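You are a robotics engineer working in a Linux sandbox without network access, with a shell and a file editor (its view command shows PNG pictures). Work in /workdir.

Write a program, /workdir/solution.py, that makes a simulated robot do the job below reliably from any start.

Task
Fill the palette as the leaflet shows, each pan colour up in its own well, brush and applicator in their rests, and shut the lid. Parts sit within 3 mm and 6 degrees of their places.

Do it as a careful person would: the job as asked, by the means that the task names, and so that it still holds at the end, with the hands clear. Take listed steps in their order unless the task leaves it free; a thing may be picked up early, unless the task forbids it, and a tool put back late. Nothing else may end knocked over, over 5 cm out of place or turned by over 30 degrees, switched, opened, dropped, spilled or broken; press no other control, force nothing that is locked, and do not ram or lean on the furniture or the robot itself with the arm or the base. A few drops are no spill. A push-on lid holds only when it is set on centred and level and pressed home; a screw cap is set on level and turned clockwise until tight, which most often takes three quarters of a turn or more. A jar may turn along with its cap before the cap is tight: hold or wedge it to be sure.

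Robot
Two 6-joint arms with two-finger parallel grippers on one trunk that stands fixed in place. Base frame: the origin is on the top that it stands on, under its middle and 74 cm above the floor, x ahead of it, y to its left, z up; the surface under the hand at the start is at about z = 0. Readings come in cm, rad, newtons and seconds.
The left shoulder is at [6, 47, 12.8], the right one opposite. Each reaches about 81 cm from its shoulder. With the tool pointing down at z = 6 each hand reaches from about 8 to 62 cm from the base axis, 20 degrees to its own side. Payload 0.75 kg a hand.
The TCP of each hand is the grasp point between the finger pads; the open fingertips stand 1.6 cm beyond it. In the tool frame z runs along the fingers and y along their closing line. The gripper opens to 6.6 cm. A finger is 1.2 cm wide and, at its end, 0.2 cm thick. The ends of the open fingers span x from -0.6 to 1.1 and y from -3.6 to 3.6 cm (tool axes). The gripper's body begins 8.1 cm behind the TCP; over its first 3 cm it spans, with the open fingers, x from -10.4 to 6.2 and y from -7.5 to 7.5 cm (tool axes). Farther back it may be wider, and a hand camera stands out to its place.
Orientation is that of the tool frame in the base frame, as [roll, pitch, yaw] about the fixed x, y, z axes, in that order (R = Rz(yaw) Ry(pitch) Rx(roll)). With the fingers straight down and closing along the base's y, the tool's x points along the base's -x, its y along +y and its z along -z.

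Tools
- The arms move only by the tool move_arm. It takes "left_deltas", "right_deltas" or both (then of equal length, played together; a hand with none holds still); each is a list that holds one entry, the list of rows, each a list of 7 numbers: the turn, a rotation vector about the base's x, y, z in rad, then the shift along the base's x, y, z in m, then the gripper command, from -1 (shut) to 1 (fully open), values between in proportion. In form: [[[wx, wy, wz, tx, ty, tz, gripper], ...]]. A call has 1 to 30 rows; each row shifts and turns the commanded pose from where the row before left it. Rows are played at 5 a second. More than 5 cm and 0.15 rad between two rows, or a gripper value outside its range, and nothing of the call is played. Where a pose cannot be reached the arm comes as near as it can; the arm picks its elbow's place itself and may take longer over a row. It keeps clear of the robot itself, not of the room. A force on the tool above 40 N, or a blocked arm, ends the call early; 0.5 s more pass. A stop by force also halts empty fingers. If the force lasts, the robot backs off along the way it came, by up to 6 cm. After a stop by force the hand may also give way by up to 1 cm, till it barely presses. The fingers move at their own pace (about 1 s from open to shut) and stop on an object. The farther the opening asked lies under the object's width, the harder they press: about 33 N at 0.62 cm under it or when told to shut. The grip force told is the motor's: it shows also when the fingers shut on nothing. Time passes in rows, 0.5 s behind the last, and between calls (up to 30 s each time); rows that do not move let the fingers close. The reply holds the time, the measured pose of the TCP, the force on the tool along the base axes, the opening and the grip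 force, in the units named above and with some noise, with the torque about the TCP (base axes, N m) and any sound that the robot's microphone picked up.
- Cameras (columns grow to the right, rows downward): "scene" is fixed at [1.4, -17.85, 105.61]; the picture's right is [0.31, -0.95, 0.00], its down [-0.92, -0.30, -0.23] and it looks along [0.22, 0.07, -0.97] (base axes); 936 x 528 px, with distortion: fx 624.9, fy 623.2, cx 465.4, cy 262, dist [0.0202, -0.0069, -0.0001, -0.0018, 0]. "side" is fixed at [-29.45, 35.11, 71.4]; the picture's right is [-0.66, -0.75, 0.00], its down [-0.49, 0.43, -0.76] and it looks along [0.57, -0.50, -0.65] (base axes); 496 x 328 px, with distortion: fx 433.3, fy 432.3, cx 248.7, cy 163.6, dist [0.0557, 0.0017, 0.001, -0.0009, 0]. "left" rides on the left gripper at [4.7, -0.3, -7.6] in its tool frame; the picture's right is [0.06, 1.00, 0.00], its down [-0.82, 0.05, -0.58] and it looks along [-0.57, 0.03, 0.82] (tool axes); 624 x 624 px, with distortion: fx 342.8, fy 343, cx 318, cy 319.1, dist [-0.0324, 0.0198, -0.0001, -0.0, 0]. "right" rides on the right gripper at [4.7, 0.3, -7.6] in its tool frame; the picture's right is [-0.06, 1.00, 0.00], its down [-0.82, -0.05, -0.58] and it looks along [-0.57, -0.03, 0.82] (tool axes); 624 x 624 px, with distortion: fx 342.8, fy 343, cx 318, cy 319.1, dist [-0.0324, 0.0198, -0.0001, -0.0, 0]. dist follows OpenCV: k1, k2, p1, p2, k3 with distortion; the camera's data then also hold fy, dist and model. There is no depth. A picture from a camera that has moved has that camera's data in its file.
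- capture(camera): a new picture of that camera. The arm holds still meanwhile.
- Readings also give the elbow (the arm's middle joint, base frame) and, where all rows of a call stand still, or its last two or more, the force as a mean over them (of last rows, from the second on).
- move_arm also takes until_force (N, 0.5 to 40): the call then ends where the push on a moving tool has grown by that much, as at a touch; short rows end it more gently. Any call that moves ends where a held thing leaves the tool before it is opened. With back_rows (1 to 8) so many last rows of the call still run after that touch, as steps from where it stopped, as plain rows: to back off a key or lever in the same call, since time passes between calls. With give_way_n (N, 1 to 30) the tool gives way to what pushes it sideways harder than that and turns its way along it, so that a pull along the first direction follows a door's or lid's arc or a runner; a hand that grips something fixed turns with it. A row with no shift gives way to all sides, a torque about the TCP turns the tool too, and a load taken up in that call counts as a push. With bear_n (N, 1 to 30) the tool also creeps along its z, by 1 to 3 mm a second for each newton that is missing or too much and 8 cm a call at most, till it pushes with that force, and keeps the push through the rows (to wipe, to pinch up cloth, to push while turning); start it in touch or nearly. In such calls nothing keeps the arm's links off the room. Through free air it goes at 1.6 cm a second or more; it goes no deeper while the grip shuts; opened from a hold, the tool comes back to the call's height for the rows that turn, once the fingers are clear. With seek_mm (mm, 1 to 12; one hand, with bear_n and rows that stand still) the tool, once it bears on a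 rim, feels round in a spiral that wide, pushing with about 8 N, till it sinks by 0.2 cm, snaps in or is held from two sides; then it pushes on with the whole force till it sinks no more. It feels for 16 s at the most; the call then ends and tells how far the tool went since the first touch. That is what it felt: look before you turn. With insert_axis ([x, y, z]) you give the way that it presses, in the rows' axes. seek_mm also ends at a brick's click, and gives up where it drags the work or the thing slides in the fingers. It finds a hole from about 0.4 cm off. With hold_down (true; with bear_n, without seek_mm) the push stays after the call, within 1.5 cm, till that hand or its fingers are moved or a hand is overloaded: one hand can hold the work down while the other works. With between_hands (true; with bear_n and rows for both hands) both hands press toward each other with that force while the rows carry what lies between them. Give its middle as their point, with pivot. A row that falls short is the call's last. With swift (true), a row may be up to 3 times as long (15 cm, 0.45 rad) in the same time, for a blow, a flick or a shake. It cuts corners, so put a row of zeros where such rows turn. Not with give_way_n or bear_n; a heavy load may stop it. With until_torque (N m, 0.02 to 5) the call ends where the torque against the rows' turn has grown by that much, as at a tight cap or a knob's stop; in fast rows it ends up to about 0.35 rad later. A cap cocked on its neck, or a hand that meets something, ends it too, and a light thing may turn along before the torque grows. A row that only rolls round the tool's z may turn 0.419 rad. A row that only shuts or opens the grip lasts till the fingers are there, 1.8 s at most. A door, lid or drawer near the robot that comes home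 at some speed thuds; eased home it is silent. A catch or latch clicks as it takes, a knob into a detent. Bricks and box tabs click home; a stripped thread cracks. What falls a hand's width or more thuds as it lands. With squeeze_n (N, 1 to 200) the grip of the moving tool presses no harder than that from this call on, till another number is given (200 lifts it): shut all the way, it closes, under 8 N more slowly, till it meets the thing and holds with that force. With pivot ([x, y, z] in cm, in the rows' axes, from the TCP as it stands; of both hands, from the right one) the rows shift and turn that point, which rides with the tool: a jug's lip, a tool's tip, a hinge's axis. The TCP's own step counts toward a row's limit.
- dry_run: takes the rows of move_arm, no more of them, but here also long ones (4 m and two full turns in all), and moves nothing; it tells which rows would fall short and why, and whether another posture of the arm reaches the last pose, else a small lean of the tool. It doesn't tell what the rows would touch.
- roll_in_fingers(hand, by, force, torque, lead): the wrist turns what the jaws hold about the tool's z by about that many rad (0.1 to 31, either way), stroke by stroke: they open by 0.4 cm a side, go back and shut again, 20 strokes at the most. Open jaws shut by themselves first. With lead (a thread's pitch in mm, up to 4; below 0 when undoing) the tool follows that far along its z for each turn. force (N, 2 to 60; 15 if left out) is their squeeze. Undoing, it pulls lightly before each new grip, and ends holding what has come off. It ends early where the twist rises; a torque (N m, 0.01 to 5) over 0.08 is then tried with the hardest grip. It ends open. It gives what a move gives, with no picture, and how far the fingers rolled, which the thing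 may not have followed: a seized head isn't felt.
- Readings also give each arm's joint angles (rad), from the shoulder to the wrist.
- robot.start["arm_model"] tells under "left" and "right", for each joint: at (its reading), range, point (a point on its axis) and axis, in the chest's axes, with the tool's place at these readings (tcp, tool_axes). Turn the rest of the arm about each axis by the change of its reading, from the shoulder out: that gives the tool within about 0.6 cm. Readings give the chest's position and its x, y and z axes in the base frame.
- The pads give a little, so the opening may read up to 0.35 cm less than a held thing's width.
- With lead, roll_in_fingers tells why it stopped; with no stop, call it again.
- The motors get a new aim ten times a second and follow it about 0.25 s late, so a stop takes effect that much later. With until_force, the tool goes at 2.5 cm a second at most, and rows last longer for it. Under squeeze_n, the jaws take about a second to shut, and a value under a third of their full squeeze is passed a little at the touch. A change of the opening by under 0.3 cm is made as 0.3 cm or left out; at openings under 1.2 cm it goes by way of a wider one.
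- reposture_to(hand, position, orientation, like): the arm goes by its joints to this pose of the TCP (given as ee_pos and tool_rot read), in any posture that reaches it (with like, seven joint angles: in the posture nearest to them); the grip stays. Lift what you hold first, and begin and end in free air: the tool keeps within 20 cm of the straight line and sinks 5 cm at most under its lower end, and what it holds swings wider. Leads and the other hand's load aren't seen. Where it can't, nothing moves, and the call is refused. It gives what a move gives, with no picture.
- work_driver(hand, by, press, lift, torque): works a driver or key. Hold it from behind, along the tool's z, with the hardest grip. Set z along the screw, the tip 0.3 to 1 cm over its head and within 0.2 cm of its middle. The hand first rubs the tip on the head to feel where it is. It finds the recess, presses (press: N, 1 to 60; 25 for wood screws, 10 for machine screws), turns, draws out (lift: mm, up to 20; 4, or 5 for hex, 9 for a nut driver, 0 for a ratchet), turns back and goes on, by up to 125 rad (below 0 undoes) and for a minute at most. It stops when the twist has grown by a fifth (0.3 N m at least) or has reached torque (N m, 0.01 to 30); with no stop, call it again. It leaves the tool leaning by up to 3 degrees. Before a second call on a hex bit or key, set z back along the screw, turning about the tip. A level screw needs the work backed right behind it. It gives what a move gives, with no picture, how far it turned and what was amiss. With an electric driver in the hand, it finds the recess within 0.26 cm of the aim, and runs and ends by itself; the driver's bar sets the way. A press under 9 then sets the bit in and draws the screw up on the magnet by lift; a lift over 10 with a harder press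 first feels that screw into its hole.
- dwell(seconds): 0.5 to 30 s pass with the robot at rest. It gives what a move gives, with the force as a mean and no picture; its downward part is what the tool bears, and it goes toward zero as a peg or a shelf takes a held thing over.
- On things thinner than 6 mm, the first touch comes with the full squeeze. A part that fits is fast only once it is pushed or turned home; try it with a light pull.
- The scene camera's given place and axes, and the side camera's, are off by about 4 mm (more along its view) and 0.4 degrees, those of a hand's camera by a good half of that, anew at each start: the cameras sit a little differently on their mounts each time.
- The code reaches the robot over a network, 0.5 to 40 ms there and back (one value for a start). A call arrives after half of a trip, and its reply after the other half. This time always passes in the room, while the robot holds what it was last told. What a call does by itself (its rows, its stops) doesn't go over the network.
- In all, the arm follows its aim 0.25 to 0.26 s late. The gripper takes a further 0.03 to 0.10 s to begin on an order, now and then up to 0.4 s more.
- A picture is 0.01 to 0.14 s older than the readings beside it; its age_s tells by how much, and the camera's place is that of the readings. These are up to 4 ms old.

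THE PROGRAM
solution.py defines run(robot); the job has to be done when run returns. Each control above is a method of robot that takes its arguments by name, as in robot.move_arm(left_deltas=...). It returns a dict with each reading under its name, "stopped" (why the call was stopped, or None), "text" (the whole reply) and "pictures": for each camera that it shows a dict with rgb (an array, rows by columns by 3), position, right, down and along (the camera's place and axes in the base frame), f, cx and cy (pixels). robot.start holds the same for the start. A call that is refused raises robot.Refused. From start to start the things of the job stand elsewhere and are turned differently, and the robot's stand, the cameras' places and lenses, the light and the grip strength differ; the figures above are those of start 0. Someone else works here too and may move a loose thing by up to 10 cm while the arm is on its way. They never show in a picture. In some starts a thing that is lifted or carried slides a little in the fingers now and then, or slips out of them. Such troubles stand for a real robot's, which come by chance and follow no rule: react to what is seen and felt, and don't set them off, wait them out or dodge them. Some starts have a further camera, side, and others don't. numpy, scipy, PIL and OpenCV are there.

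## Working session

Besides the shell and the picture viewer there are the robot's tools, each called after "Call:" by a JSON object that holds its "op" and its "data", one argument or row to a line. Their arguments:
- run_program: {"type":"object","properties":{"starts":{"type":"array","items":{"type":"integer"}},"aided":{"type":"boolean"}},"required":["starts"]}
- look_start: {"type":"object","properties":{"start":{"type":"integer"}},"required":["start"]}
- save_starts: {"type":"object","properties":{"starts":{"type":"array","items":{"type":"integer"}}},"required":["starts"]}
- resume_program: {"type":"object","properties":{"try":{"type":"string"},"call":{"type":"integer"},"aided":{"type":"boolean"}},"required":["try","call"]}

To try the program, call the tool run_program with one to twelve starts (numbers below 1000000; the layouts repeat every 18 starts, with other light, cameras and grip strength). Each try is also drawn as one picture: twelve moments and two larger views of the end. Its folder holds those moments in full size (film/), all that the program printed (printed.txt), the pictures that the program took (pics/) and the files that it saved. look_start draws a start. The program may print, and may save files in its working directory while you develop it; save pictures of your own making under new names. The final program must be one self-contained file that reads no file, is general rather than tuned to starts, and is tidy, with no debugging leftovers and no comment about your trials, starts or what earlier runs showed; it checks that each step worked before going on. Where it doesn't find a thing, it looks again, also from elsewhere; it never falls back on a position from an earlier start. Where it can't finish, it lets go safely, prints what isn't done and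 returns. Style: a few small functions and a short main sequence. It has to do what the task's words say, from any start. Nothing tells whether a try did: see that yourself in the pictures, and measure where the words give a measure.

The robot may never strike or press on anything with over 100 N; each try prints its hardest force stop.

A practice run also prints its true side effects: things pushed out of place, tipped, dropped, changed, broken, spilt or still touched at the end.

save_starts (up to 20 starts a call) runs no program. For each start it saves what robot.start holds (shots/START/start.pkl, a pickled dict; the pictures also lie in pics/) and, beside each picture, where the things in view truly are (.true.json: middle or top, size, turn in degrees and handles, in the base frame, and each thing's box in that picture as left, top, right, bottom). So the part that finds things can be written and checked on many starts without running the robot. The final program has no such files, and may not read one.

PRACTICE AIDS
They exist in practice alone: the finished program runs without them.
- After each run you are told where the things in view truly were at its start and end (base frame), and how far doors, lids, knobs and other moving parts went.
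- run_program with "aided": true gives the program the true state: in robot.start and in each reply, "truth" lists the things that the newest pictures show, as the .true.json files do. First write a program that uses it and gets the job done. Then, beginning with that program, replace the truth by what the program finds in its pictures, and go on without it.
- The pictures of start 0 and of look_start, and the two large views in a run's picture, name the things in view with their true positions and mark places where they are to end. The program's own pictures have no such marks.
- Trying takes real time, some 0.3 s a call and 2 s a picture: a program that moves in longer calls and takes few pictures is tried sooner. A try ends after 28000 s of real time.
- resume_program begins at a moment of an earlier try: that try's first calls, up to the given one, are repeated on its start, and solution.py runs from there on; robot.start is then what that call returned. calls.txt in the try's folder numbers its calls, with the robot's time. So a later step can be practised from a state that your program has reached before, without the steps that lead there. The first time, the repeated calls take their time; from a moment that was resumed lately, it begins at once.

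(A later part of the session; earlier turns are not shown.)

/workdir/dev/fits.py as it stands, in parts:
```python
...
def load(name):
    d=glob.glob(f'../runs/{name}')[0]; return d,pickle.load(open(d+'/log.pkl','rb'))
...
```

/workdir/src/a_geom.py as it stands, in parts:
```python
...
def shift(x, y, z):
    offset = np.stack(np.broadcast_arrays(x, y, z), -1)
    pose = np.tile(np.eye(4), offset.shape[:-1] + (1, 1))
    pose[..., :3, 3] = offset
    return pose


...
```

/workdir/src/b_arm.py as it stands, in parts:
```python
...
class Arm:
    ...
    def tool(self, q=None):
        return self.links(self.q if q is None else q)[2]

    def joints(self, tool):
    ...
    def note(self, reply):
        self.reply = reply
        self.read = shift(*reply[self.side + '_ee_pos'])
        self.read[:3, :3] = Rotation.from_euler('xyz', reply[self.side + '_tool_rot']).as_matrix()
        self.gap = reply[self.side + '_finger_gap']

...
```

```bash
cd /workdir; cat src/j_work.py src/k_main.py src/z_debug.py; cat dev/build dev/pd; cat /tmp/exp.py
```

```text
# ---------------------------------------------------------------- handling

SQUEEZE, GATE = 15, 0.8


def sight_part(arm, part, reach):
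    """Corrects the pose of a part that lies before the fingers."""
    fit = fit_part(arm.look(), part, part.pose, [1, 1, 0.05, 0.01, 0.01, 0.1], reach)
    arm.last_fit = fit
    if fit.support < 0.6:
        part.lose(part.pose)
        raise Setback(f'the {part.name} was no longer where it had been')
    part.pose = fit.pose


def pick(bench, part, move):
    arm, width = move.arm, 2 * part.shape.half[1]

    def way():
        return approach(part.pose @ move.start @ move.grasp)
    arm.opening = width + PLAY
    travel(bench, arm, arm.joints(way()[0]))
    sight_part(arm, part, 1.5)
    arm.reach(way()[1:3])
    sight_part(arm, part, 0.4)
    arm.reach(way()[2])
    arm.reach(way()[3], 0.15)
    arm.grip(0, squeeze_n=SQUEEZE)
    if abs(arm.gap - width + 0.1) > 0.35:
        arm.grip(width + PLAY)
        arm.reach(way()[2::-1])
        part.lose(part.pose)
        raise Setback(f'the fingers missed the {part.name}')
    path, depth = way(), (inv(arm.tool()) @ part.pose)[:3, 3] * (1, 0, 1)
    arm.part, arm.hold = part, shift(*depth) @ inv(shift(*move.grasp[:3, 3] * -1) @ move.grasp)
    part.pose, part.seated = None, False
    arm.reach(path[2::-1])


def sight_load(arm, view):
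    """Corrects where the part sits between the fingers, and returns its corners."""
    part = arm.part
    if arm.gap < 2 * part.shape.half[1] - 0.5:
        raise Setback(f'the {part.name} is no longer in the hand')
    guesses = arm.tool() @ arm.hold @ turn(Y, np.array([0, -8, 8, -16, 16]) * DEG)
    fit = fit_part(view, part, guesses, [0.3, 0.03, 0.1, 0.005, 0.1, 0.005], 0.6)
    arm.last_fit = fit
    if fit.support > 0.6:
        arm.hold = inv(arm.tool()) @ fit.pose
    return corners_of(arm.tool() @ arm.hold, part.shape.half + 0.15)


def put(bench, part, move):
    arm = move.arm

    def goal():
        return (bench.palette @ move.goal if move.home else move.goal) @ inv(arm.hold)

    def aim(rough=False):
        view = arm.look()
        load = sight_load(arm, view)
        if move.home:
            bench.move_palette(fit_palette(bench, view, rough, [load]))

    def miss():
        return np.abs(np.diff(apply(np.array([arm.tool(), goal()]) @ arm.hold, np.zeros((1, 3)))[:, 0], axis=0)[0])
    travel(bench, arm, arm.joints(approach(goal())[0]))
    aim(True)
    arm.reach(approach(goal())[1:3])
    if move.home:
        for _ in range(4):
            aim()
            if miss()[2] < GATE + 0.25 and miss()[:2].max() < 0.1:
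                break
            arm.reach(shift(0, 0, GATE) @ goal(), 0.15)
    arm.reach(shift(0, 0, -0.1) @ goal(), 0.1)
    if miss()[2] > 0.35:
        arm.reach(approach(goal())[2::-1])
        raise Setback(f'the {part.name} did not go down into its place')
    way = approach(arm.tool())
    part.pose, arm.part = arm.tool() @ arm.hold, None
    arm.grip(2 * part.shape.half[1] + 0.6)
    arm.reach(way[2::-1])
    if move.home:
        inspect(bench, arm.look(), [part])
        if not part.seated:
            raise Setback(f'the {part.name} does not sit in its place')


def inspect(bench, view, parts):
    """Checks that these parts sit in their places."""
    for part in parts:
        part.seated = True
    bench.move_palette(bench.palette)
    bench.move_palette(fit_palette(bench, view, False))
    for part in parts:
        fit = fit_part(view, part, part.pose, [0.5, 0.5, 0.02, 0.01, 0.01, 0.1], 0.5)
        bench.last_fit = fit
        if fit.support < 0.6 or not close(fit.pose, part.pose, 0.25, 4 * DEG):
            part.lose(part.pose)


def lid_contact(angle):
    """Where the shut fingertips are, in the palette's frame, when they touch the lid from outside at that angle."""
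    if angle < 80 * DEG:
        return (HINGE @ turn(X, -angle) @ shift(0, -12.2, LID_DEPTH + 0.3 * np.sin(angle)))[1:3, 3]
    corner = HINGE @ turn(X, -angle) @ shift(0, -LID_LENGTH if angle > 90 * DEG else -12.2, LID_DEPTH)
    return np.array([corner[1, 3] + 0.9, 13.0])


def push_lid(bench, angle):
    """Pushes the lid from outside with the shut fingers until it stands at that angle."""
    contacts = np.array([lid_contact(at) for at in np.linspace(bench.lid_angle, angle, 16)])
    away = np.array([np.sin(bench.lid_angle), max(np.cos(bench.lid_angle), 0)])
    start = contacts[0] + 2.2 * away
    end = contacts[-1] + (2 * np.sin(angle), 0.5)
    points = np.vstack([start + (0, 7), start, contacts, end, end + (0, 7)])
    stances = grid([0, -4, 4, -8, 8], np.arange(12) * 30 * DEG, np.array([0, -20, 20]) * DEG)
    along, yaw, tilt = stances.T[..., None]
    paths = bench.palette @ shift(along, *points.T) @ turn(Z, yaw) @ turn(Y, np.pi - tilt) @ shift(-TIP_X, 0, -TIP)
    things = bench.tall_things(2)
    costs = [effort(bench, arm, paths[:, ::2], 0, things[:-1]) + effort(bench, arm, paths[:, :2], 0, things[-1:])
             + np.abs(stances[:, 0]) / 4 + 4 * np.abs(stances[:, 2]) + np.abs(np.cos(stances[:, 1])) / 2 for arm in bench.arms]
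    who, best = np.unravel_index(np.argmin(costs), np.shape(costs))
    if not np.isfinite(costs[who][best]):
        raise Setback('no arm reaches the lid')
    arm, path = bench.arms[who], paths[best]
    arm.opening = 0
    travel(bench, arm, arm.joints(path[0]))
    arm.reach(path[1])
    arm.reach(path[2:-3], 0.3)
    arm.reach(shift(0, 0, -0.4 * (angle == 0)) @ path[-3], 0.06)
    height = (inv(bench.palette) @ arm.tool() @ shift(TIP_X, 0, TIP))[2, 3]
    bench.lid_angle = angle
    arm.reach(path[-2:])
    return height


# ---------------------------------------------------------------- the job

def next_move(bench):
    """The part to move next and how. Where the open lid leaves no room to work, it is first pushed more upright."""
    for arm in bench.arms:
        if arm.part:
            return arm.part, Move(bench, arm.part)
    waiting = sorted((part for part in bench.parts if not part.seated), key=lambda part: part.setbacks)
    for part in waiting:
        if part.pose is None:
            search(bench, part)
    for part in waiting:
        if taking(bench, part).min() < 5:
            return part, Move(bench, part)
    now, costs = bench.lid_angle, {}
    for bench.lid_angle in [now, *np.arange(now - 12 * DEG, 84 * DEG, -10 * DEG)]:
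        costs[bench.lid_angle] = 2 * (bench.lid_angle < now) + sum(
            min(taking(bench, part).min() + handling(bench, part, bench.palette @ part.home @ part.shape.turns).min(), 30)
            for part in waiting)
    bench.lid_angle, best = now, min(costs, key=costs.get)
    if best < now:
        push_lid(bench, best)
    part = min(waiting, key=lambda part: taking(bench, part).min())
    return part, Move(bench, part)


def fill(bench):
    while not all(part.seated for part in bench.parts):
        part, move = next_move(bench)
        if not np.isfinite(move.cost):
            raise Setback(f'no way was found to take the {part.name} to its place')
        if not move.arm.part:
            pick(bench, part, move)
        put(bench, part, move)


def shut(bench):
    height = push_lid(bench, 0)
    survey(bench)
    if bench.lid_angle > 0 or height > 4.2:
        raise Setback('the lid is not shut')


def recover(bench):
    for arm in bench.arms:
        if arm.part and arm.gap < 2 * arm.part.shape.half[1] - 0.5:
            arm.part.lose(arm.tool())
            arm.part = None
    survey(bench)


def run(robot):
    bench = Bench(robot)
    steps = [calibrate, study_leaflet, fill, shut]
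    for _ in range(8):
        try:
            recover(bench)
            while steps:
                steps[0](bench)
                steps.pop(0)
            return
        except (Setback, robot.Refused) as trouble:
            print(trouble)
    print('Not done:', [part.name for part in bench.parts if not part.seated])


# ================================================================ development only
import pickle, time, traceback
np.set_printoptions(precision=2, suppress=True, linewidth=200)
LOG, NOTE, STATE = [], open('note.txt', 'w'), dict(calls=0, truth=None, pic=-1)


def say(*a):
    print(f"p{STATE['pic']} {STATE.get('t', 0):5.0f}s", *a, file=NOTE, flush=True)


class Spy:
    def __init__(self, robot):
        self._r = robot

    def __getattr__(self, name):
        f = getattr(self._r, name)
        if name not in ('move_arm', 'capture', 'reposture_to', 'dwell'):
            return f

        def call(*a, **k):
            r = f(*a, **k)
            STATE['calls'] += 1
            STATE['t'] = r.get('time_s', STATE.get('t', 0))
            if name == 'capture':
                STATE['truth'] = r.get('truth')
                STATE['pic'] += 1
            if r.get('stopped') or r.get('heard'):
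                say('   !!', name, r.get('stopped'), r.get('heard'))
            return r
        return call


def true_near(name, pose):
    best = None
    for t in STATE['truth'] or []:
        if name in t['name'] and 'lid' not in t['name']:
            d = norm(np.array(t['centre']) - pose[:3, 3])
            if best is None or d < best[0]:
                best = d, t


def rel_truth(part, pose, bench):
    kind = {SQUARE: 'square', ROUND: 'round'}.get(part.shape, part.name)
    t, p = true_near(kind, pose), true_near('palette', bench.palette)
    if not t or not p or part.home is None:
        return ''
    P = shift(*p['centre'][:2], 0) @ turn(Z, p['yaw'] * DEG)
    true = (inv(P @ part.home) @ shift(*t['centre']))[:3, 3]
    mine = (inv(bench.palette @ part.home) @ pose)[:3, 3]
    return f"mine {mine} true {true} tilt {t['tilt']} yaw {(t['yaw'] - p['yaw'] + 45) % 90 - 45:.0f}"


def wrap(name, after):
    f = globals()[name]

    def g(*a, **k):
        try:
            r = f(*a, **k)
        except Setback as e:
            say('  ', name, 'SETBACK', e)
            raise
        after(r, *a, **k)
        return r
    globals()[name] = g


_Fit = Fit.__init__
def _fit(self, view, edges, guesses, slack, reach, dark=False, blockers=()):
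    _Fit(self, view, edges, guesses, slack, reach, dark, blockers)
    kind = {id(PALETTE): 'palette', id(TRAY): 'tray', id(SQUARE.edges): 'square', id(ROUND.edges): 'round', id(STICK.edges): 'stick'}.get(id(edges), 'finger')
    LOG.append(dict(kind=kind, pic=STATE['pic'], lens={k: v for k, v in view.picture.items() if k != 'rgb'}, cam=view.pose, white=view.white,
                    guesses=guesses, slack=slack, reach=reach, dark=dark, blockers=view.blockers + list(blockers), truth=STATE['truth'],
                    pose=getattr(self, 'pose', None), support=self.support, count=self.count, part=STATE.get('part'), palette=STATE['bench'].palette))
    STATE['fit'] = self
Fit.__init__ = _fit

_follow = Arm.follow
def _fol(self, path, pace=1.0, **k):
    q0, way0, lag0 = self.q, self.way.copy(), self.lag.copy()
    _follow(self, path, pace, **k)
    LOG.append(dict(kind='move', side=self.side, q0=q0, path=np.array(path), q=self.q, command=self.command, way=self.way.copy(), way0=way0, lag0=lag0,
                    offset=self.offset, pace=pace, call=STATE['calls'], force=self.reply[self.side + '_wrist_force']))
    if pace < 1:
        say('      reach err', (self.tool() - self.tool(path[-1]))[:3, 3])
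Arm.follow = _fol

_Move = Move.__init__
def _mv(self, bench, part):
    t = time.time(); _Move(self, bench, part); STATE['part'] = part.name
    say('MOVE', part.name, self.arm.side, f'tilt {np.degrees(np.arcsin(self.grasp[0, 2])):.0f} cost {self.cost:.1f}', 'home' if self.home else self.goal[:2, 3], f'{time.time() - t:.1f}s')
Move.__init__ = _mv

_Bench = Bench.__init__
def _b(self, robot):
    _Bench(self, robot); STATE['bench'] = self
Bench.__init__ = _b

def _sup():
    return f"sup {STATE['fit'].support:.2f}/{STATE['fit'].count}"

def _err(part):
    t = true_near({SQUARE: 'square', ROUND: 'round'}.get(part.shape, part.name), part.pose)
    return part.pose[:3, 3] - t['centre'] if t else ''

wrap('survey', lambda r, b: say('survey palette', b.palette[:2, 3], round(yaw_of(b.palette) / DEG), 'lid', round(b.lid_angle / DEG)))
wrap('calibrate', lambda r, b: say('calibrated', [np.degrees(a.offset) for a in b.arms], b.palette[:2, 3], round(yaw_of(b.palette) / DEG, 1), 'res', np.abs(b.last_fit.fun[:-12]).reshape(-1, 6).max(0), true_near('palette', b.palette)))
wrap('find_mount', lambda r, a, v: say('   mount', round(r[0], 2), (r[1] - a.told_mount)[:3, 3]))
wrap('read_leaflet', lambda r, v: say('leaflet', r and (r[0][:3, 3], np.degrees(np.arccos(r[0][2, 2])).round(), getattr(v, 'doubt', ''))))
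wrap('find_parts', lambda r, b, v: say('found', [p.name for p in b.parts if p.pose is not None and not p.seated]))
wrap('sight_part', lambda r, a, p, reach: say('   sight', _sup(), _err(p)))
wrap('sight_load', lambda r, a, v: say('   load', _sup(), a.hold[:3, 3], f'pitch {np.degrees(np.arctan2(a.hold[2, 0], -a.hold[2, 2])):.1f} gap {a.gap}'))
def _pal(r, b, v, rough, blockers=()):
    held = [a for a in b.arms if a.part]
    old = b.palette; b.palette = r
    say('   palette', _sup(), step_of(inv(old) @ r) * [1, 1, 1, 57, 57, 57], *[rel_truth(a.part, a.tool() @ a.hold, b) for a in held])
    b.palette = old
wrap('fit_palette', _pal)
wrap('inspect', lambda r, b, v, parts: say('   inspect', _sup(), [p.seated for p in parts], rel_truth(parts[-1], STATE['fit'].pose, b) if STATE['fit'].count else ''))
wrap('push_lid', lambda r, b, a: say('lid pushed', round(a / DEG), r))
for _n in ('pick', 'put', 'search', 'travel'):
    wrap(_n, lambda *a: None)

_run = run
def run(robot):
    t = time.time()
    try:
        _run(Spy(robot))
    except Exception:
        say(traceback.format_exc()); print(traceback.format_exc()[-400:])
    finally:
        say('end', f'real {time.time() - t:.0f}s')
        pickle.dump(LOG, open('log.pkl', 'wb'))
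#!/bin/bash
cd /workdir; cat src/[a-y]_*.py > solution.py; [ "$1" = final ] || cat src/z_debug.py >> solution.py
python -m pyflakes solution.py 2>/dev/null | head; python -c "import ast;ast.parse(open('solution.py').read())"; wc -l solution.py
#!/bin/bash
cd /workdir/dev; OMP_NUM_THREADS=1 OPENBLAS_NUM_THREADS=1 PYTHONPATH=/workdir/dev:$PYTHONPATH python "$@"
import pickle
def run(robot):
    rng=np.random.default_rng(0); LOG=[]
    arms=[Arm(robot,s) for s in ('left','right')]
    for a in arms: a.regain(); a.follow([a.q+.1*RAISE,a.aside])
    for a in arms:
        sg=1 if a.side=='left' else -1
        for k in range(7):
            while True:
                T=shift(rng.uniform(18,40),sg*rng.uniform(2,40),22)@turn(Z,rng.uniform(-3,3))@turn(Y,np.pi+rng.uniform(-.3,.3))
                if joint_room(a.joints(approach(T))).min()>.05: break
            def go(tag,path,pace):
                q0=a.q; w0=a.way.copy(); c0=a.command; a.follow(a.joints(np.reshape(path,(-1,4,4))),pace)
                LOG.append(dict(tag=tag,side=a.side,q0=q0,w0=w0,c0=c0,goal=a.joints(np.reshape(path,(-1,4,4))[-1]),q=a.q,w=a.way.copy(),c=a.command,T=np.reshape(path,(-1,4,4))[-1],got=a.tool()))
            def wait(tag):
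                q0=a.q; a.note(robot.dwell(seconds=1.0)); LOG.append(dict(tag=tag,side=a.side,q0=q0,q=a.q))
            go('W2',approach(T)[0],1)
            if k<2: wait('wait')
            go('W1',approach(T)[1:3],.4)
            if k<2: wait('wait')
            go('gate',shift(0,0,.8)@T,.15)
            go('gate2',shift(0,0,.8)@T,.15)
            go('gate3',shift(0,0,.8)@T,.15)
            go('half',shift(0,0,.45)@T,.1)
            go('end',T,.1)
            go('up',approach(T)[2::-1],.4)
        a.follow([a.aside])
    pickle.dump(LOG,open('log.pkl','wb'))
```

View /workdir/start0/pics/000_scene.png

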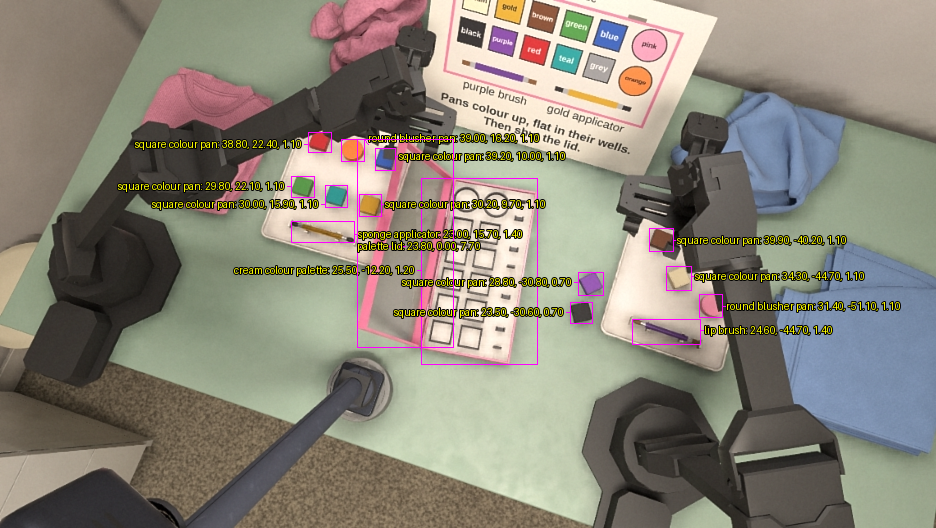

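```bash
cd /workdir; cat dev/base.py; cat > dev/m3.py <<'E'
import pickle,numpy as np
from base import *
np.set_printoptions(precision=2,suppress=True,linewidth=200)
for r in ('011_start1','011_start23'):
    L=pickle.load(open(f'../runs/{r}/log.pkl','rb'))
    print(r,len(L))
    for tag in ('W2','W1','gate','gate2','gate3','half','end','up'):
        e=np.array([(l['got']-l['T'])[:3,3] for l in L if l['tag']==tag])*10
        dq=np.array([l['q']-l['goal'] for l in L if l['tag']==tag])*1000
        print(f'{tag:6}','lat rms %.2f max %.2f  z mean %.2f sd %.2f'%(np.sqrt((e[:,:2]**2).sum(1).mean()),np.hypot(*e[:,:2].T).max(),e[:,2].mean(),e[:,2].std()),'q rms',np.sqrt((dq**2).mean(0)))
    print('wait',np.abs([l['q']-l['q0'] for l in L if l['tag']=='wait']).max(0)*1000)
E
dev/pd m3.py
```

```text
import time, pickle
import numpy as np, cv2
from scipy.spatial.transform import Rotation as Rot
np.set_printoptions(precision=2, suppress=True, linewidth=200)
DOWN = np.diag([-1., 1., -1.])
def rz(a): return Rot.from_euler('z', a, degrees=True).as_matrix()
def ry(a): return Rot.from_euler('y', a, degrees=True).as_matrix()
def rx(a): return Rot.from_euler('x', a, degrees=True).as_matrix()
class R_:
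    def __init__(s, robot):
        s.robot = robot; s.moves = []; s.last = robot.start; s.log = []
        s.cmd = {h: s.pose(h) for h in ('left', 'right')}
        s.grip = {'left': 1., 'right': 1.}
    def pose(s, h):
        return np.array(s.last[h + '_ee_pos']), Rot.from_euler('xyz', s.last[h + '_tool_rot']).as_matrix()
    def go(s, h, p, R, g=None, step=3., hold=0, **kw):
        p0, R0 = s.cmd[h]; p = np.array(p, float)
        if g is not None: s.grip[h] = g
        w = Rot.from_matrix(R @ R0.T).as_rotvec(); d = p - p0
        n = int(max(1, np.ceil(np.linalg.norm(d) / step), np.ceil(np.linalg.norm(w) / .13)))
        rows = [list(w / n) + list(d / n / 100) + [s.grip[h]]] * n + [[0.] * 6 + [s.grip[h]]] * hold
        t = time.time()
        for i in range(0, len(rows), 30):
            s.last = s.robot.move_arm(**{h + '_deltas': [rows[i:i + 30]]}, **kw)
        s.cmd[h] = (p, R)
        pm, Rm = s.pose(h)
        s.moves.append((h, p, R, s.grip[h], hold, {k: v for k, v in s.last.items() if k not in ('pictures','truth')}))
        print(h, 'cmd', p, 'err', pm - p, 'rot', np.degrees(Rot.from_matrix(Rm @ R.T).as_rotvec()), 'F', s.last[h + '_wrist_force'], 'gap', s.last[h+'_finger_gap'], s.last['stopped'], 't', s.last['time_s'], 'real %.1f' % (time.time() - t), list(s.last.get('pictures', {})))
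    def snap(s, cam, tag=''):
        t = time.time()
        r = s.robot.capture(camera=cam)
        rec = {k: v for k, v in r.items() if k != 'pictures'}
        rec['pic'] = dict(r['pictures'][cam]); rec['cam'] = cam; rec['tag'] = tag
        rec['last'] = {k: v for k, v in s.last.items() if k != 'pictures'}
        s.log.append(rec)
        print('snap', len(s.log) - 1, cam, tag, 'real %.1f' % (time.time() - t))
        return r
    def save(s, name='log.pkl'):
        pickle.dump(s.log, open(name, 'wb')); pickle.dump(s.moves, open('moves.pkl', 'wb'))
011_start1 120
W2     lat rms 1.47 max 2.63  z mean 1.06 sd 0.89 q rms [2.79 4.14 5.39 3.01 5.4  2.85]
W1     lat rms 2.01 max 3.70  z mean -0.11 sd 0.86 q rms [3.72 6.27 7.86 3.91 5.4  4.1 ]
gate   lat rms 1.66 max 2.74  z mean 0.01 sd 0.59 q rms [3.94 4.16 3.72 4.22 4.53 6.58]
gate2  lat rms 1.65 max 2.15  z mean -0.49 sd 1.10 q rms [2.56 3.14 3.57 3.98 4.32 5.96]
gate3  lat rms 1.31 max 2.44  z mean 0.62 sd 1.16 q rms [3.12 2.78 3.56 3.9  4.1  6.37]
half   lat rms 1.63 max 2.78  z mean -0.11 sd 1.33 q rms [3.53 3.18 3.17 4.02 4.43 6.97]
end    lat rms 1.54 max 2.05  z mean 0.01 sd 1.23 q rms [3.42 3.67 3.69 3.87 4.91 6.01]
up     lat rms 1.96 max 3.19  z mean -0.98 sd 1.61 q rms [4.48 4.36 6.84 4.08 5.32 9.08]
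wait [3.84 1.13 2.95 2.76 3.97 4.73]
011_start23 120
W2     lat rms 2.22 max 3.75  z mean 1.69 sd 1.16 q rms [2.95 6.54 5.13 3.05 7.42 3.48]
W1     lat rms 1.94 max 3.29  z mean -0.31 sd 1.74 q rms [4.39 7.11 6.68 5.94 5.11 8.02]
gate   lat rms 1.31 max 2.44  z mean 0.01 sd 0.68 q rms [3.76 3.55 3.91 4.02 3.88 5.79]
gate2  lat rms 1.33 max 1.91  z mean -0.61 sd 1.17 q rms [3.28 5.53 4.26 3.67 4.2  4.58]
gate3  lat rms 1.45 max 2.42  z mean 0.10 sd 1.61 q rms [3.01 4.81 3.33 4.56 5.46 5.03]
half   lat rms 1.66 max 2.60  z mean 0.16 sd 1.55 q rms [3.73 3.97 6.03 3.86 4.45 5.92]
end    lat rms 1.60 max 2.66  z mean 0.67 sd 1.32 q rms [3.24 4.17 3.82 4.63 3.45 4.69]
up     lat rms 1.85 max 3.05  z mean -1.56 sd 1.38 q rms [3.05 5.12 9.4  6.38 3.97 6.75]
wait [2.61 1.24 3.71 1.99 1.69 1.81]
```

```bash
cd /workdir; cat > dev/m3.py <<'E'
import pickle,numpy as np
np.set_printoptions(precision=1,suppress=True,linewidth=220,formatter={'float':lambda x:'%6.1f'%x})
for r in ('011_start1',):
    L=pickle.load(open(f'../runs/{r}/log.pkl','rb'))
    for l in L[:46]:
        if l['tag']=='wait': print('wait  ',' '*88,'moved',(l['q']-l['q0'])*1e3); continue
        print(f"{l['tag']:6}",'want',(l['goal']-l['q0'])*1e3,'dcmd',(l['c']-l['c0'])*1e3,'moved',(l['q']-l['q0'])*1e3,'err',(l['q']-l['goal'])*1e3)
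E
dev/pd m3.py
```

```text
W2     want [-901.1  872.7 -1049.6 -296.6  284.5 1726.0] dcmd [-916.2  870.5 -1060.1 -297.9  288.9 1726.3] moved [-903.3  867.5 -1046.2 -292.5  291.9 1730.6] err [  -2.2   -5.2    3.4    4.1    7.3    4.5]
wait                                                                                            moved [  -0.0   -1.1    1.8   -1.0   -4.0    1.6]
W1     want [ -32.6  -89.7  343.5   19.2 -255.4   35.1] dcmd [ -32.6 -107.2  356.8   27.2 -260.4   35.1] moved [ -31.5  -70.8  316.7   20.9 -241.9   29.1] err [   1.1   18.9  -26.8    1.7   13.6   -6.0]
wait                                                                                            moved [  -0.8   -1.0    3.0    0.0   -2.0   -0.2]
gate   want [  -0.3  -20.7   51.7   -0.3  -35.5   13.2] dcmd [   0.0  -20.5   51.6    0.0  -35.5   13.2] moved [   1.3  -24.9   59.2   -0.0  -44.7   14.2] err [   1.7   -4.1    7.5    0.3   -9.2    1.1]
gate2  want [  -1.7    4.1   -7.5   -0.3    9.2   -1.1] dcmd [  -1.7   22.1  -21.5    0.0   14.2    0.0] moved [  -0.9    0.4   -0.9   -0.5   11.0    1.7] err [   0.7   -3.7    6.6   -0.2    1.8    2.8]
gate3  want [  -0.7    3.7   -6.6    0.2   -1.8   -2.8] dcmd [  -0.7    3.6   -6.6    0.0   -6.8    0.0] moved [  -3.8    3.7  -14.8    3.0    2.8    0.8] err [  -3.0    0.0   -8.2    2.8    4.5    3.6]
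half   want [   3.0   -1.2   21.6   -2.2  -16.4   -0.2] dcmd [  13.0  -19.2   35.6  -10.2  -16.4    0.0] moved [   2.8   -1.2   28.9   -6.7  -28.2   -0.8] err [  -0.3   -0.0    7.3   -4.5  -11.8   -0.6]
end    want [   0.3   -1.2    9.6    5.3   -3.3    4.9] dcmd [   0.0   -1.2    9.6   13.3   -3.3    4.9] moved [   2.8   -0.5    5.9    7.0   -1.3    5.3] err [   2.6    0.7   -3.7    1.7    2.0    0.4]
up     want [  32.2  100.6 -403.2  -26.8  301.0  -56.3] dcmd [  32.2  118.1 -416.5  -34.8  306.0  -70.3] moved [  30.2   93.9 -395.6  -27.8  307.1  -63.8] err [  -2.0   -6.7    7.6   -1.0    6.1   -7.5]
W2     want [ 527.8 -472.0  630.8  187.8 -180.7 -2766.6] dcmd [ 525.5 -486.4  642.8  199.3 -177.4 -2771.0] moved [ 527.3 -469.9  624.6  193.7 -176.9 -2766.6] err [  -0.6    2.2   -6.2    5.9    3.9   -0.0]
wait                                                                                            moved [   2.0   -0.2    0.7   -1.9    0.4   -3.5]
W1     want [ -20.6  -40.1  248.1   -1.3 -209.5    7.0] dcmd [ -30.6  -39.8  247.8  -10.0 -209.5   19.6] moved [ -25.8  -40.2  250.7   -3.2 -210.8   10.1] err [  -5.2   -0.1    2.7   -1.9   -1.3    3.1]
wait                                                                                            moved [  -0.4    0.2    0.8   -2.8    0.4    2.4]
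gate   want [   5.7    0.1   19.7    4.9  -22.3   -3.0] dcmd [  15.7    0.0   19.7   12.9  -22.3    0.0] moved [  10.1   -3.0   23.5    8.1  -29.7    7.9] err [   4.4   -3.1    3.8    3.3   -7.4   10.9]
gate2  want [  -4.4    3.1   -3.8   -3.3    7.4  -10.9] dcmd [ -14.4   21.1  -17.8  -11.3   12.4  -24.9] moved [  -5.0    3.6   -2.1   -7.0   15.7  -22.0] err [  -0.5    0.5    1.7   -3.7    8.3  -11.2]
gate3  want [   0.5   -0.5   -1.7    3.7   -8.3   11.2] dcmd [  10.5  -18.5   -1.7   11.7  -13.3   25.2] moved [   0.5   -0.3   -8.3    7.1   -5.2   18.9] err [  -0.0    0.1   -6.6    3.3    3.1    7.7]
half   want [   0.0    0.2   17.9   -3.3  -14.7   -6.4] dcmd [   0.0    0.0   31.9  -11.3  -14.7  -20.4] moved [   0.6   -6.7   19.1   -3.8  -17.4  -17.2] err [   0.6   -6.9    1.2   -0.6   -2.7  -10.7]
end    want [  -0.6    7.4   13.2    0.6  -12.1   12.4] dcmd [ -10.6   25.4   13.2    0.0  -12.1   26.4] moved [  -3.4   13.1   14.7   -3.7  -16.3   14.4] err [  -2.8    5.7    1.5   -4.4   -4.2    2.1]
up     want [  22.0   31.4 -292.9    1.4  259.1  -10.9] dcmd [  32.0   31.1 -306.7    1.4  264.1  -21.5] moved [  24.5   36.2 -290.8   -0.5  261.6  -13.9] err [   2.5    4.8    2.1   -1.9    2.5   -3.0]
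W2     want [-321.9  -95.1  128.1  315.2   98.8 -1487.6] dcmd [-331.9 -107.7  144.2  319.9  101.8 -1495.0] moved [-322.4  -99.2  125.1  314.1  102.5 -1488.6] err [  -0.5   -4.1   -3.0   -1.0    3.7   -1.0]
W1     want [  37.7  -53.4  253.9   -2.2 -200.7   -1.2] dcmd [  47.7  -52.8  253.7   -9.7 -205.7    0.0] moved [  37.9  -48.0  252.0   -6.2 -199.8   -2.9] err [   0.2    5.4   -1.9   -4.0    0.9   -1.8]
gate   want [  -0.2   -4.5   24.4    3.1  -23.8   -2.9] dcmd [   0.0   -4.5   24.4   11.1  -23.8    0.0] moved [   2.5   -9.1   26.8    6.3  -27.6    0.1] err [   2.6   -4.5    2.4    3.2   -3.8    3.0]
gate2  want [  -2.6    4.5   -2.4   -3.2    3.8   -3.0] dcmd [ -12.6   22.5  -16.3  -11.2    8.8    0.0] moved [  -1.2    5.0    2.6   -5.5    5.3    0.2] err [   1.4    0.5    4.9   -2.3    1.5    3.2]
gate3  want [  -1.4   -0.5   -4.9    2.3   -1.5   -3.2] dcmd [  -1.4  -18.5   -5.0   10.3   -6.5    0.0] moved [  -4.1   -0.1   -5.9    8.1   -3.8   -0.4] err [  -2.7    0.3   -1.0    5.8   -2.2    2.9]
half   want [   2.7    0.3   12.1   -6.1   -9.2   -5.2] dcmd [  12.7    0.0   26.1  -14.1   -9.2   -5.2] moved [   1.8   -0.8    9.5   -7.4   -8.9   -2.2] err [  -0.9   -1.1   -2.6   -1.3    0.3    3.0]
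end    want [   0.9    2.1   16.6    0.8  -15.1   -6.0] dcmd [   0.9   20.1   16.6    8.8  -15.1   -6.0] moved [   2.3    9.0   14.7    0.4  -13.4  -10.0] err [   1.3    6.9   -1.9   -0.5    1.6   -4.0]
up     want [ -38.6   48.1 -296.5    5.5  244.4   16.2] dcmd [ -48.6   47.5 -310.4    5.5  249.4   28.0] moved [ -36.4   52.6 -293.3    7.9  239.2   28.7] err [   2.2    4.5    3.2    2.4   -5.2   12.5]
W2     want [ -89.4  253.5 -348.3 -229.3 -174.4 2934.8] dcmd [ -86.0  257.1 -349.0 -235.6 -182.5 2944.4] moved [ -88.9  253.7 -347.7 -234.1 -171.8 2936.1] err [   0.5    0.1    0.6   -4.8    2.5    1.3]
W1     want [  -4.2  -24.0  233.0    5.5 -212.3    0.1] dcmd [  -4.2  -42.1  246.6   13.3 -212.3    0.0] moved [  -8.7  -24.0  229.8   11.7 -211.4    3.5] err [  -4.5    0.1   -3.1    6.2    0.9    3.4]
gate   want [   4.5   -0.9   27.5   -6.2  -24.5   -2.8] dcmd [  14.5   -0.9   27.5  -14.2  -24.5    0.0] moved [   7.2    0.2   23.5   -8.1  -23.5    0.8] err [   2.8    1.1   -4.0   -1.9    1.0    3.6]
gate2  want [  -2.8   -1.1    4.0    1.9   -1.0   -3.6] dcmd [ -12.8   -1.1    4.0    9.9   -1.0    0.0] moved [   0.6   -0.9    3.7    0.9   -1.1    2.7] err [   3.4    0.3   -0.3   -0.9   -0.1    6.3]
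gate3  want [  -3.4   -0.3    0.3    0.9    0.1   -6.3] dcmd [  -3.4    0.0    0.0    0.9    0.0  -20.3] moved [  -2.4    0.1    2.2    2.9   -0.5  -11.4] err [   1.0    0.3    1.9    1.9   -0.6   -5.1]
half   want [  -1.0   -0.5   10.0   -1.9  -11.2    5.4] dcmd [  -1.0   -0.5   10.0   -9.9  -11.2   19.4] moved [  -5.4   -1.7    9.9   -0.8  -11.3    1.8] err [  -4.5   -1.2   -0.1    1.2   -0.1   -3.7]
end    want [   4.5    1.2   15.2   -1.2  -14.9    4.0] dcmd [  14.5   19.1   15.2   -1.2  -14.9    4.0] moved [   5.4   -0.1   18.1   -5.9  -16.8   11.1] err [   0.9   -1.2    3.0   -4.7   -1.9    7.1]
up     want [   2.8   26.1 -287.9    4.0  262.0   -9.7] dcmd [   2.8   26.1 -301.5   12.7  267.0  -22.3] moved [   3.2   20.9 -275.1   11.6  255.1  -16.7] err [   0.3   -5.2   12.8    7.6   -6.8   -7.0]
W2     want [-573.6   94.3 -132.2  -53.4   20.8 -2803.9] dcmd [-583.6   87.1 -121.2  -57.2   15.7 -2805.8] moved [-575.4   99.5 -141.1  -55.9   29.3 -2809.4] err [  -1.8    5.2   -8.9   -2.5    8.5   -5.5]
W1     want [  -8.2  -33.4  251.0    4.9 -222.6   10.4] dcmd [  -8.2  -51.4  264.5   12.1 -227.6   22.3] moved [  -4.2  -36.6  250.8    6.4 -225.4   20.3] err [   4.0   -3.2   -0.2    1.5   -2.8    9.9]
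gate   want [  -4.0    1.7   25.6   -1.5  -21.1   -8.3] dcmd [  -4.0   19.7   25.6   -9.5  -21.1  -22.3] moved [  -7.2    1.0   27.8   -7.0  -23.3  -15.1] err [  -3.2   -0.7    2.2   -5.5   -2.3   -6.8]
gate2  want [   3.2    0.7   -2.2    5.5    2.3    6.8] dcmd [  13.2    0.7  -16.2   13.5    7.3   20.8] moved [   6.2    2.1    0.6    9.5    0.0   14.2] err [   3.0    1.4    2.8    4.0   -2.3    7.4]
gate3  want [  -3.0   -1.4   -2.8   -4.0    2.3   -7.4] dcmd [ -13.0  -19.4   -2.8  -12.0    2.3  -21.4] moved [  -5.8    0.2   -5.1   -0.9    9.1  -16.1] err [  -2.8    1.7   -2.3    3.0    6.9   -8.7]
half   want [   2.8   -2.2   14.7   -3.0  -18.7    9.5] dcmd [  12.8   -2.2   28.6   -3.0  -23.7   23.5] moved [   2.6   -3.3   12.8   -4.6  -21.2   13.3] err [  -0.2   -1.1   -1.9   -1.6   -2.5    3.8]
end    want [   0.2    0.7   17.5    1.5  -12.6   -2.7] dcmd [   0.0   18.7   17.5    9.5  -12.6    0.0] moved [   2.5   -0.8   19.7    6.4  -15.7    5.6] err [   2.3   -1.5    2.2    4.8   -3.1    8.3]
up     want [   7.7   32.1 -297.7   -7.2  267.9  -16.8] dcmd [   7.7   32.1 -311.2  -15.2  272.9  -25.8] moved [   6.3   29.8 -299.1  -15.6  275.6  -23.3] err [  -1.4   -2.3   -1.5   -8.4    7.7   -6.5]
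W2     want [ 212.9 -235.6  342.0  295.4 -246.4 4578.3] dcmd [ 213.0 -251.5  347.8  299.5 -241.2 4588.6] moved [ 211.0 -236.7  341.2  296.4 -245.7 4581.3] err [  -1.9   -1.1   -0.8    1.0    0.6    3.0]
W1     want [  38.1   22.6  168.2   -3.6 -192.9   -8.1] dcmd [  38.1   40.0  168.0  -11.3 -192.9  -19.7] moved [  37.3   19.3  171.6   -5.8 -191.7  -11.7] err [  -0.8   -3.3    3.4   -2.2    1.2   -3.6]
```

```bash
cd /workdir; cat dev/data.py | head -40; cat > dev/m3.py <<'E'
import pickle,numpy as np,sys
sys.path.insert(0,'/workdir')
src=''.join(open('/workdir/src/'+f).read() for f in ('a_geom.py','b_arm.py'))
exec(src)
np.set_printoptions(precision=1,suppress=True,linewidth=220,formatter={'float':lambda x:'%6.2f'%x})
class A(Arm):
    def __init__(s,side): s.base=shift(6,47 if side=='left' else -47,12.8)
for r in ('011_start1','011_start23'):
    L=pickle.load(open(f'../runs/{r}/log.pkl','rb'))
    for l in L:
        if l['tag']=='wait':
            a=A(l['side']); T0,T1=a.tool(l['q0']),a.tool(l['q'])
            print((T1-T0)[:3,3]*10, Rotation.from_matrix(T1[:3,:3]@T0[:3,:3].T).as_rotvec()*1e3)
E
dev/pd m3.py; ls runs/011_start1; head -30 runs/011_start1/calls.txt; ls runs/003_start1 runs/004_start1 runs/005_start1
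```

```text
import pickle, glob, sys, os, subprocess
import numpy as np
np.set_printoptions(precision=2, suppress=True, linewidth=220)
SQ='cream gold brown green blue black purple red teal grey'.split()
def build():
    src=''.join(open(f).read() for f in sorted(glob.glob('/workdir/src/[a-y]_*.py')))
    open('/tmp/core.py','w').write(src); sys.path.insert(0,'/tmp')
build()
from core import *
def surveys():
    return {int(f.split('start')[1].split('/')[0]):f for f in sorted(glob.glob('/workdir/runs/00[6-9]_start*/log.pkl'))}
def layout(log):
    "named truth from any capture that lists all ten squares"
    out={}
    for r in log:
        tr=r['truth']; sq=[t for t in tr if t['name']=='square colour pan']; rd=[t for t in tr if t['name']=='round blusher pan']
        if len(sq)==10: out.update(zip(SQ,sq))
        if len(rd)==2: out.update(zip(('pink','orange'),rd))
        for t in tr:
            k={'lip brush':'brush','sponge applicator':'applicator','cream colour palette':'palette'}.get(t['name'],t['name'] if 'colour pan' not in t['name'] and 'blusher' not in t['name'] else None)
            if k: out[k]=t
    return out
def tpose(t): return shift(*t['centre'])@turn(Z,t['yaw']*DEG)
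def hand_view(pic,gap,mount=None):
    cam=camera_pose(pic); tool=cam@inv(mount)
    return View(pic,cam,[apply(tool,finger(gap,s,8.3,.13).reshape(-1,3)) for s in (-1,1)])
def draw(f,im=None,col=(0,255,0),k=1):
    im=f.view.picture['rgb'].copy() if im is None else im
    if f.count:
        r=np.where(f.hits,0,9); uv=f.view.project(apply(f.pose,f.points))
        for p,e in zip(uv,r): cv2.circle(im,tuple(np.round((p*k+(k-1)/2)*8).astype(int)),6,col if abs(e)<1 else (255,0,0),-1,cv2.LINE_AA,3)
    return im
[  0.10  -0.50  -0.00] [ -3.56  -1.43  -0.86]
[ -0.40  -0.10  -0.40] [  0.00  -0.00  -0.00]
[ -0.10   0.30  -0.10] [ -1.20   1.60   5.00]
[ -0.40  -0.60  -0.20] [ -2.57   1.84  -2.86]
[ -0.50   0.00  -0.30] [ -1.82  -1.28   1.76]
[  0.10  -0.10  -0.40] [ -0.00   0.00  -2.00]
[  0.20   0.00   0.10] [  1.71  -1.02   3.82]
[ -0.20   0.00  -0.30] [  0.00  -0.00  -0.00]
[ -0.00  -0.10   0.00] [  0.58  -1.92   0.05]
[ -0.30   0.10   0.00] [  0.00   0.00  -0.00]
[ -0.10   0.20   0.00] [  1.59   1.19   1.73]
[ -0.10  -0.10  -0.20] [  0.00   0.00   0.00]
[  0.00  -0.10  -0.10] [  0.29  -1.98   0.00]
[ -0.00  -0.10  -0.30] [ -0.00   0.00   0.00]
[  0.30   0.00   0.30] [ -1.03  -1.72   1.00]
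[ -0.60   0.20  -1.00] [ -1.73   1.00   2.14]
calls.txt
film
film.png
log.pkl
pics
printed.txt
solution.py
1 1.2 s reposture_to
2 4.8 s move_arm
3 5.5 s reposture_to
4 8.1 s move_arm
5 13.4 s move_arm
6 15.0 s dwell
7 16.7 s move_arm
8 18.3 s dwell
9 19.6 s move_arm
10 20.4 s move_arm
11 21.1 s move_arm
12 22.4 s move_arm
13 23.8 s move_arm
14 25.8 s move_arm
15 32.0 s move_arm
16 33.5 s dwell
17 35.3 s move_arm
18 36.8 s dwell
19 38.2 s move_arm
20 39.5 s move_arm
21 40.9 s move_arm
22 42.4 s move_arm
23 44.2 s move_arm
24 46.1 s move_arm
25 49.1 s move_arm
26 50.8 s move_arm
27 51.6 s move_arm
28 52.9 s move_arm
29 54.3 s move_arm
30 55.6 s move_arm
runs/003_start1:
calls.txt
film
film.png
log.pkl
pics
printed.txt
solution.py

runs/004_start1:
calls.txt
film
film.png
log.pkl
moves.pkl
pics
printed.txt
solution.py

runs/005_start1:
calls.txt
film
film.png
log.pkl
moves.pkl
pics
printed.txt
solution.py
```

```bash
cd /workdir; cat > dev/m3.py <<'E'
import pickle,numpy as np,sys
src=''.join(open('/workdir/src/'+f).read() for f in ('a_geom.py','b_arm.py'))
exec(src)
np.set_printoptions(precision=1,suppress=True,linewidth=220,formatter={'float':lambda x:'%6.2f'%x})
class A(Arm):
    def __init__(s,side): s.base=shift(6,47 if side=='left' else -47,12.8)
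M=pickle.load(open('../runs/005_start1/moves.pkl','rb'))
print(len(M)); print(M[0][5]['text'])
for h,p,R,g,hold,r in M[:14]:
  for side in ('left','right'):
    a=A(side); a.note(r); j=np.array(r[side+'_joint angles'])
    print(side==h, side, r[side+'_joint angles'], r[side+'_ee_pos'], r[side+'_tool_rot'], (a.joints(a.read)-j[[0,1,3,4,5,6]])*1e3)
E
dev/pd m3.py
```

```text
129
time_s: 1.4
left_ee_pos: [28.33, 9.63, 21.96]
left_tool_rot: [3.136, -0.007, -3.14]
left_wrist_force: [4.0, -7.4, 2.5]
left_wrist_torque: [0.07, -0.02, 0.08]
left_finger_gap: 6.6
left_finger_force: 0.1
left_joint angles: [1.031, 0.271, 0.0, 1.241, 0.003, 1.639, 1.031]
left_elbow: [13.11, 35.2, 40.09]
right_ee_pos: [32.55, -33.46, 30.48]
right_tool_rot: [-3.131, -0.014, -3.14]
right_wrist_force: [-0.7, -0.1, -0.1]
right_wrist_torque: [0.05, 0.0, 0.02]
right_finger_gap: 6.6
right_finger_force: 0.0
right_joint angles: [0.473, -0.164, 0.0, 1.496, -0.002, 1.827, 0.471]
right_elbow: [6.9, -46.49, 43.42]
left joints allow a turn about the tool's z of: [4.014, -1.92]
chest position: [0.01, 0.01, 12.8]
chest axes: [[1.0, 0.0, 0.0], [0.0, 1.0, 0.0], [0.0, 0.0, 1.0]]Traceback (most recent call last):
  File "/workdir/dev/m3.py", line 11, in <module>
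    a=A(side); a.note(r); j=np.array(r[side+'_joint angles'])
               ~~~~~~^^^
  File "<string>", line 124, in note
AttributeError: 'A' object has no attribute 'side'
```

```bash
cd /workdir; sed -i "s/def __init__(s,side): s.base/def __init__(s,side): s.side=side; s.base/; s/print(len(M)); print.*//" dev/m3.py; dev/pd m3.py
```

```text
True left [1.031, 0.271, 0.0, 1.241, 0.003, 1.639, 1.031] [28.33, 9.63, 21.96] [3.136, -0.007, -3.14] [-2061.75 195.61 -197.79  -6.15   1.16 -2063.53]
False right [0.473, -0.164, 0.0, 1.496, -0.002, 1.827, 0.471] [32.55, -33.46, 30.48] [-3.131, -0.014, -3.14] [  0.66 196.68 -196.59  -1.17  -0.22   0.21]
True left [0.288, -0.394, 0.0, 1.758, 0.017, 1.777, 0.291] [28.3, 40.08, 29.01] [-3.126, -0.001, -3.14] [-575.86 194.12 -196.05 -32.56  -1.00 -583.66]
False right [0.473, -0.162, 0.0, 1.496, -0.002, 1.827, 0.471] [32.55, -33.45, 30.49] [-3.131, -0.014, -3.14] [  0.95 194.91 -197.17  -1.17   0.13   0.51]
False left [0.284, -0.396, 0.0, 1.761, 0.017, 1.777, 0.288] [28.27, 40.13, 28.93] [-3.126, -0.005, 3.141] [-569.19 196.68 -196.76 -33.72   0.06 -576.06]
True right [1.011, 0.185, 0.0, 1.276, -0.003, 1.693, 1.009] [27.78, -12.35, 24.54] [-3.13, -0.003, -3.14] [  0.40 194.86 -195.90  -0.65   0.05   0.37]
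False left [0.284, -0.396, 0.0, 1.761, 0.017, 1.777, 0.288] [28.26, 40.14, 28.91] [-3.126, -0.005, 3.141] [-568.90 196.15 -195.66 -33.72  -0.50 -575.76]
True right [1.011, 0.26, 0.0, 1.717, -0.009, 1.161, 1.011] [28.0, -12.26, 8.44] [-3.141, 0.01, -3.138] [ -0.47 195.71 -196.21  -0.56  -0.74  -0.27]
False left [0.284, -0.396, 0.0, 1.761, 0.017, 1.777, 0.286] [28.25, 40.14, 28.91] [-3.126, -0.005, 3.141] [-569.02 195.85 -195.42 -33.72  -0.44 -573.88]
True right [1.011, 0.26, 0.0, 1.719, -0.009, 1.157, 1.011] [28.0, -12.26, 8.39] [-3.141, 0.01, -3.138] [ -0.47 196.36 -197.35  -0.57   1.76  -0.25]
False left [0.284, -0.396, 0.0, 1.761, 0.017, 1.777, 0.286] [28.24, 40.15, 28.9] [-3.126, -0.005, 3.141] [-568.73 195.38 -194.71 -33.72  -0.68 -573.58]
True right [1.011, 0.26, 0.0, 1.719, -0.009, 1.157, 1.011] [28.0, -12.28, 8.38] [-3.141, 0.01, -3.138] [ -0.73 195.98 -196.43  -0.57   1.21  -0.50]
False left [0.284, -0.396, 0.0, 1.763, 0.017, 1.777, 0.286] [28.24, 40.15, 28.9] [-3.126, -0.005, 3.141] [-568.73 195.38 -196.71 -33.72  -0.68 -573.58]
True right [1.011, 0.26, 0.0, 1.719, -0.009, 1.157, 1.011] [27.99, -12.29, 8.36] [-3.141, 0.01, -3.138] [ -0.65 195.83 -195.47  -0.57   0.41  -0.42]
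False left [0.284, -0.396, 0.0, 1.763, 0.017, 1.777, 0.286] [28.23, 40.16, 28.89] [-3.126, -0.005, 3.141] [-568.44 194.92 -196.00 -33.72  -0.92 -573.29]
True right [1.011, 0.26, 0.0, 1.719, -0.009, 1.157, 1.011] [27.98, -12.3, 8.33] [-3.14, 0.009, -3.138] [ -0.73 196.63 -195.58  -0.23   1.09  -0.63]
False left [0.284, -0.396, 0.0, 1.763, 0.017, 1.777, 0.286] [28.22, 40.16, 28.88] [-3.126, -0.007, -3.141] [-568.08 195.76 -196.32 -34.30   0.46 -574.25]
True right [1.011, 0.262, 0.0, 1.721, -0.009, 1.157, 1.011] [27.95, -12.31, 8.31] [-3.14, 0.009, -3.138] [ -0.24 194.16 -196.15  -0.24   0.14  -0.12]
False left [0.284, -0.396, 0.0, 1.763, 0.017, 1.777, 0.286] [28.21, 40.17, 28.9] [-3.126, -0.007, -3.141] [-567.78 195.49 -196.79 -34.30   1.20 -573.97]
True right [1.011, 0.267, 0.0, 1.721, -0.009, 1.157, 1.011] [27.97, -12.31, 8.09] [-3.136, 0.007, -3.138] [ -0.43 195.03 -196.92  -0.73  -0.52  -0.09]
False left [0.283, -0.396, 0.0, 1.763, 0.017, 1.777, 0.286] [28.21, 40.17, 28.89] [-3.126, -0.007, -3.141] [-566.78 195.43 -196.40 -34.30   0.88 -573.97]
True right [1.011, 0.269, 0.0, 1.721, -0.009, 1.157, 1.011] [27.93, -12.32, 8.02] [-3.135, 0.005, -3.14] [ -0.30 194.22 -196.15   0.54  -0.55   1.54]
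False left [0.283, -0.396, 0.0, 1.765, 0.017, 1.777, 0.286] [28.2, 40.17, 28.89] [-3.126, -0.007, -3.141] [-566.90 195.12 -198.15 -34.30   0.94 -574.09]
True right [1.011, 0.271, 0.0, 1.719, -0.009, 1.157, 1.012] [27.96, -12.31, 7.91] [-3.133, 0.005, 3.141] [ -0.28 195.44 -194.96  -0.61  -1.25   3.23]
False left [0.283, -0.398, 0.0, 1.765, 0.017, 1.777, 0.286] [28.2, 40.17, 28.89] [-3.126, -0.007, -3.141] [-566.90 197.12 -198.15 -34.30   0.94 -574.09]
True right [1.011, 0.272, 0.0, 1.719, -0.009, 1.157, 1.012] [27.95, -12.29, 7.82] [-3.131, 0.003, -3.141] [ -0.12 197.63 -196.46   0.07  -0.19   1.93]
False left [0.283, -0.398, 0.0, 1.765, 0.017, 1.777, 0.286] [28.2, 40.18, 28.88] [-3.126, -0.007, -3.141] [-566.49 196.96 -197.69 -34.30   0.64 -573.67]
True right [1.011, 0.278, 0.0, 1.714, -0.009, 1.157, 1.012] [28.03, -12.21, 7.82] [-3.131, 0.003, -3.141] [ -0.73 194.93 -196.43   0.08   1.48   1.30]
```

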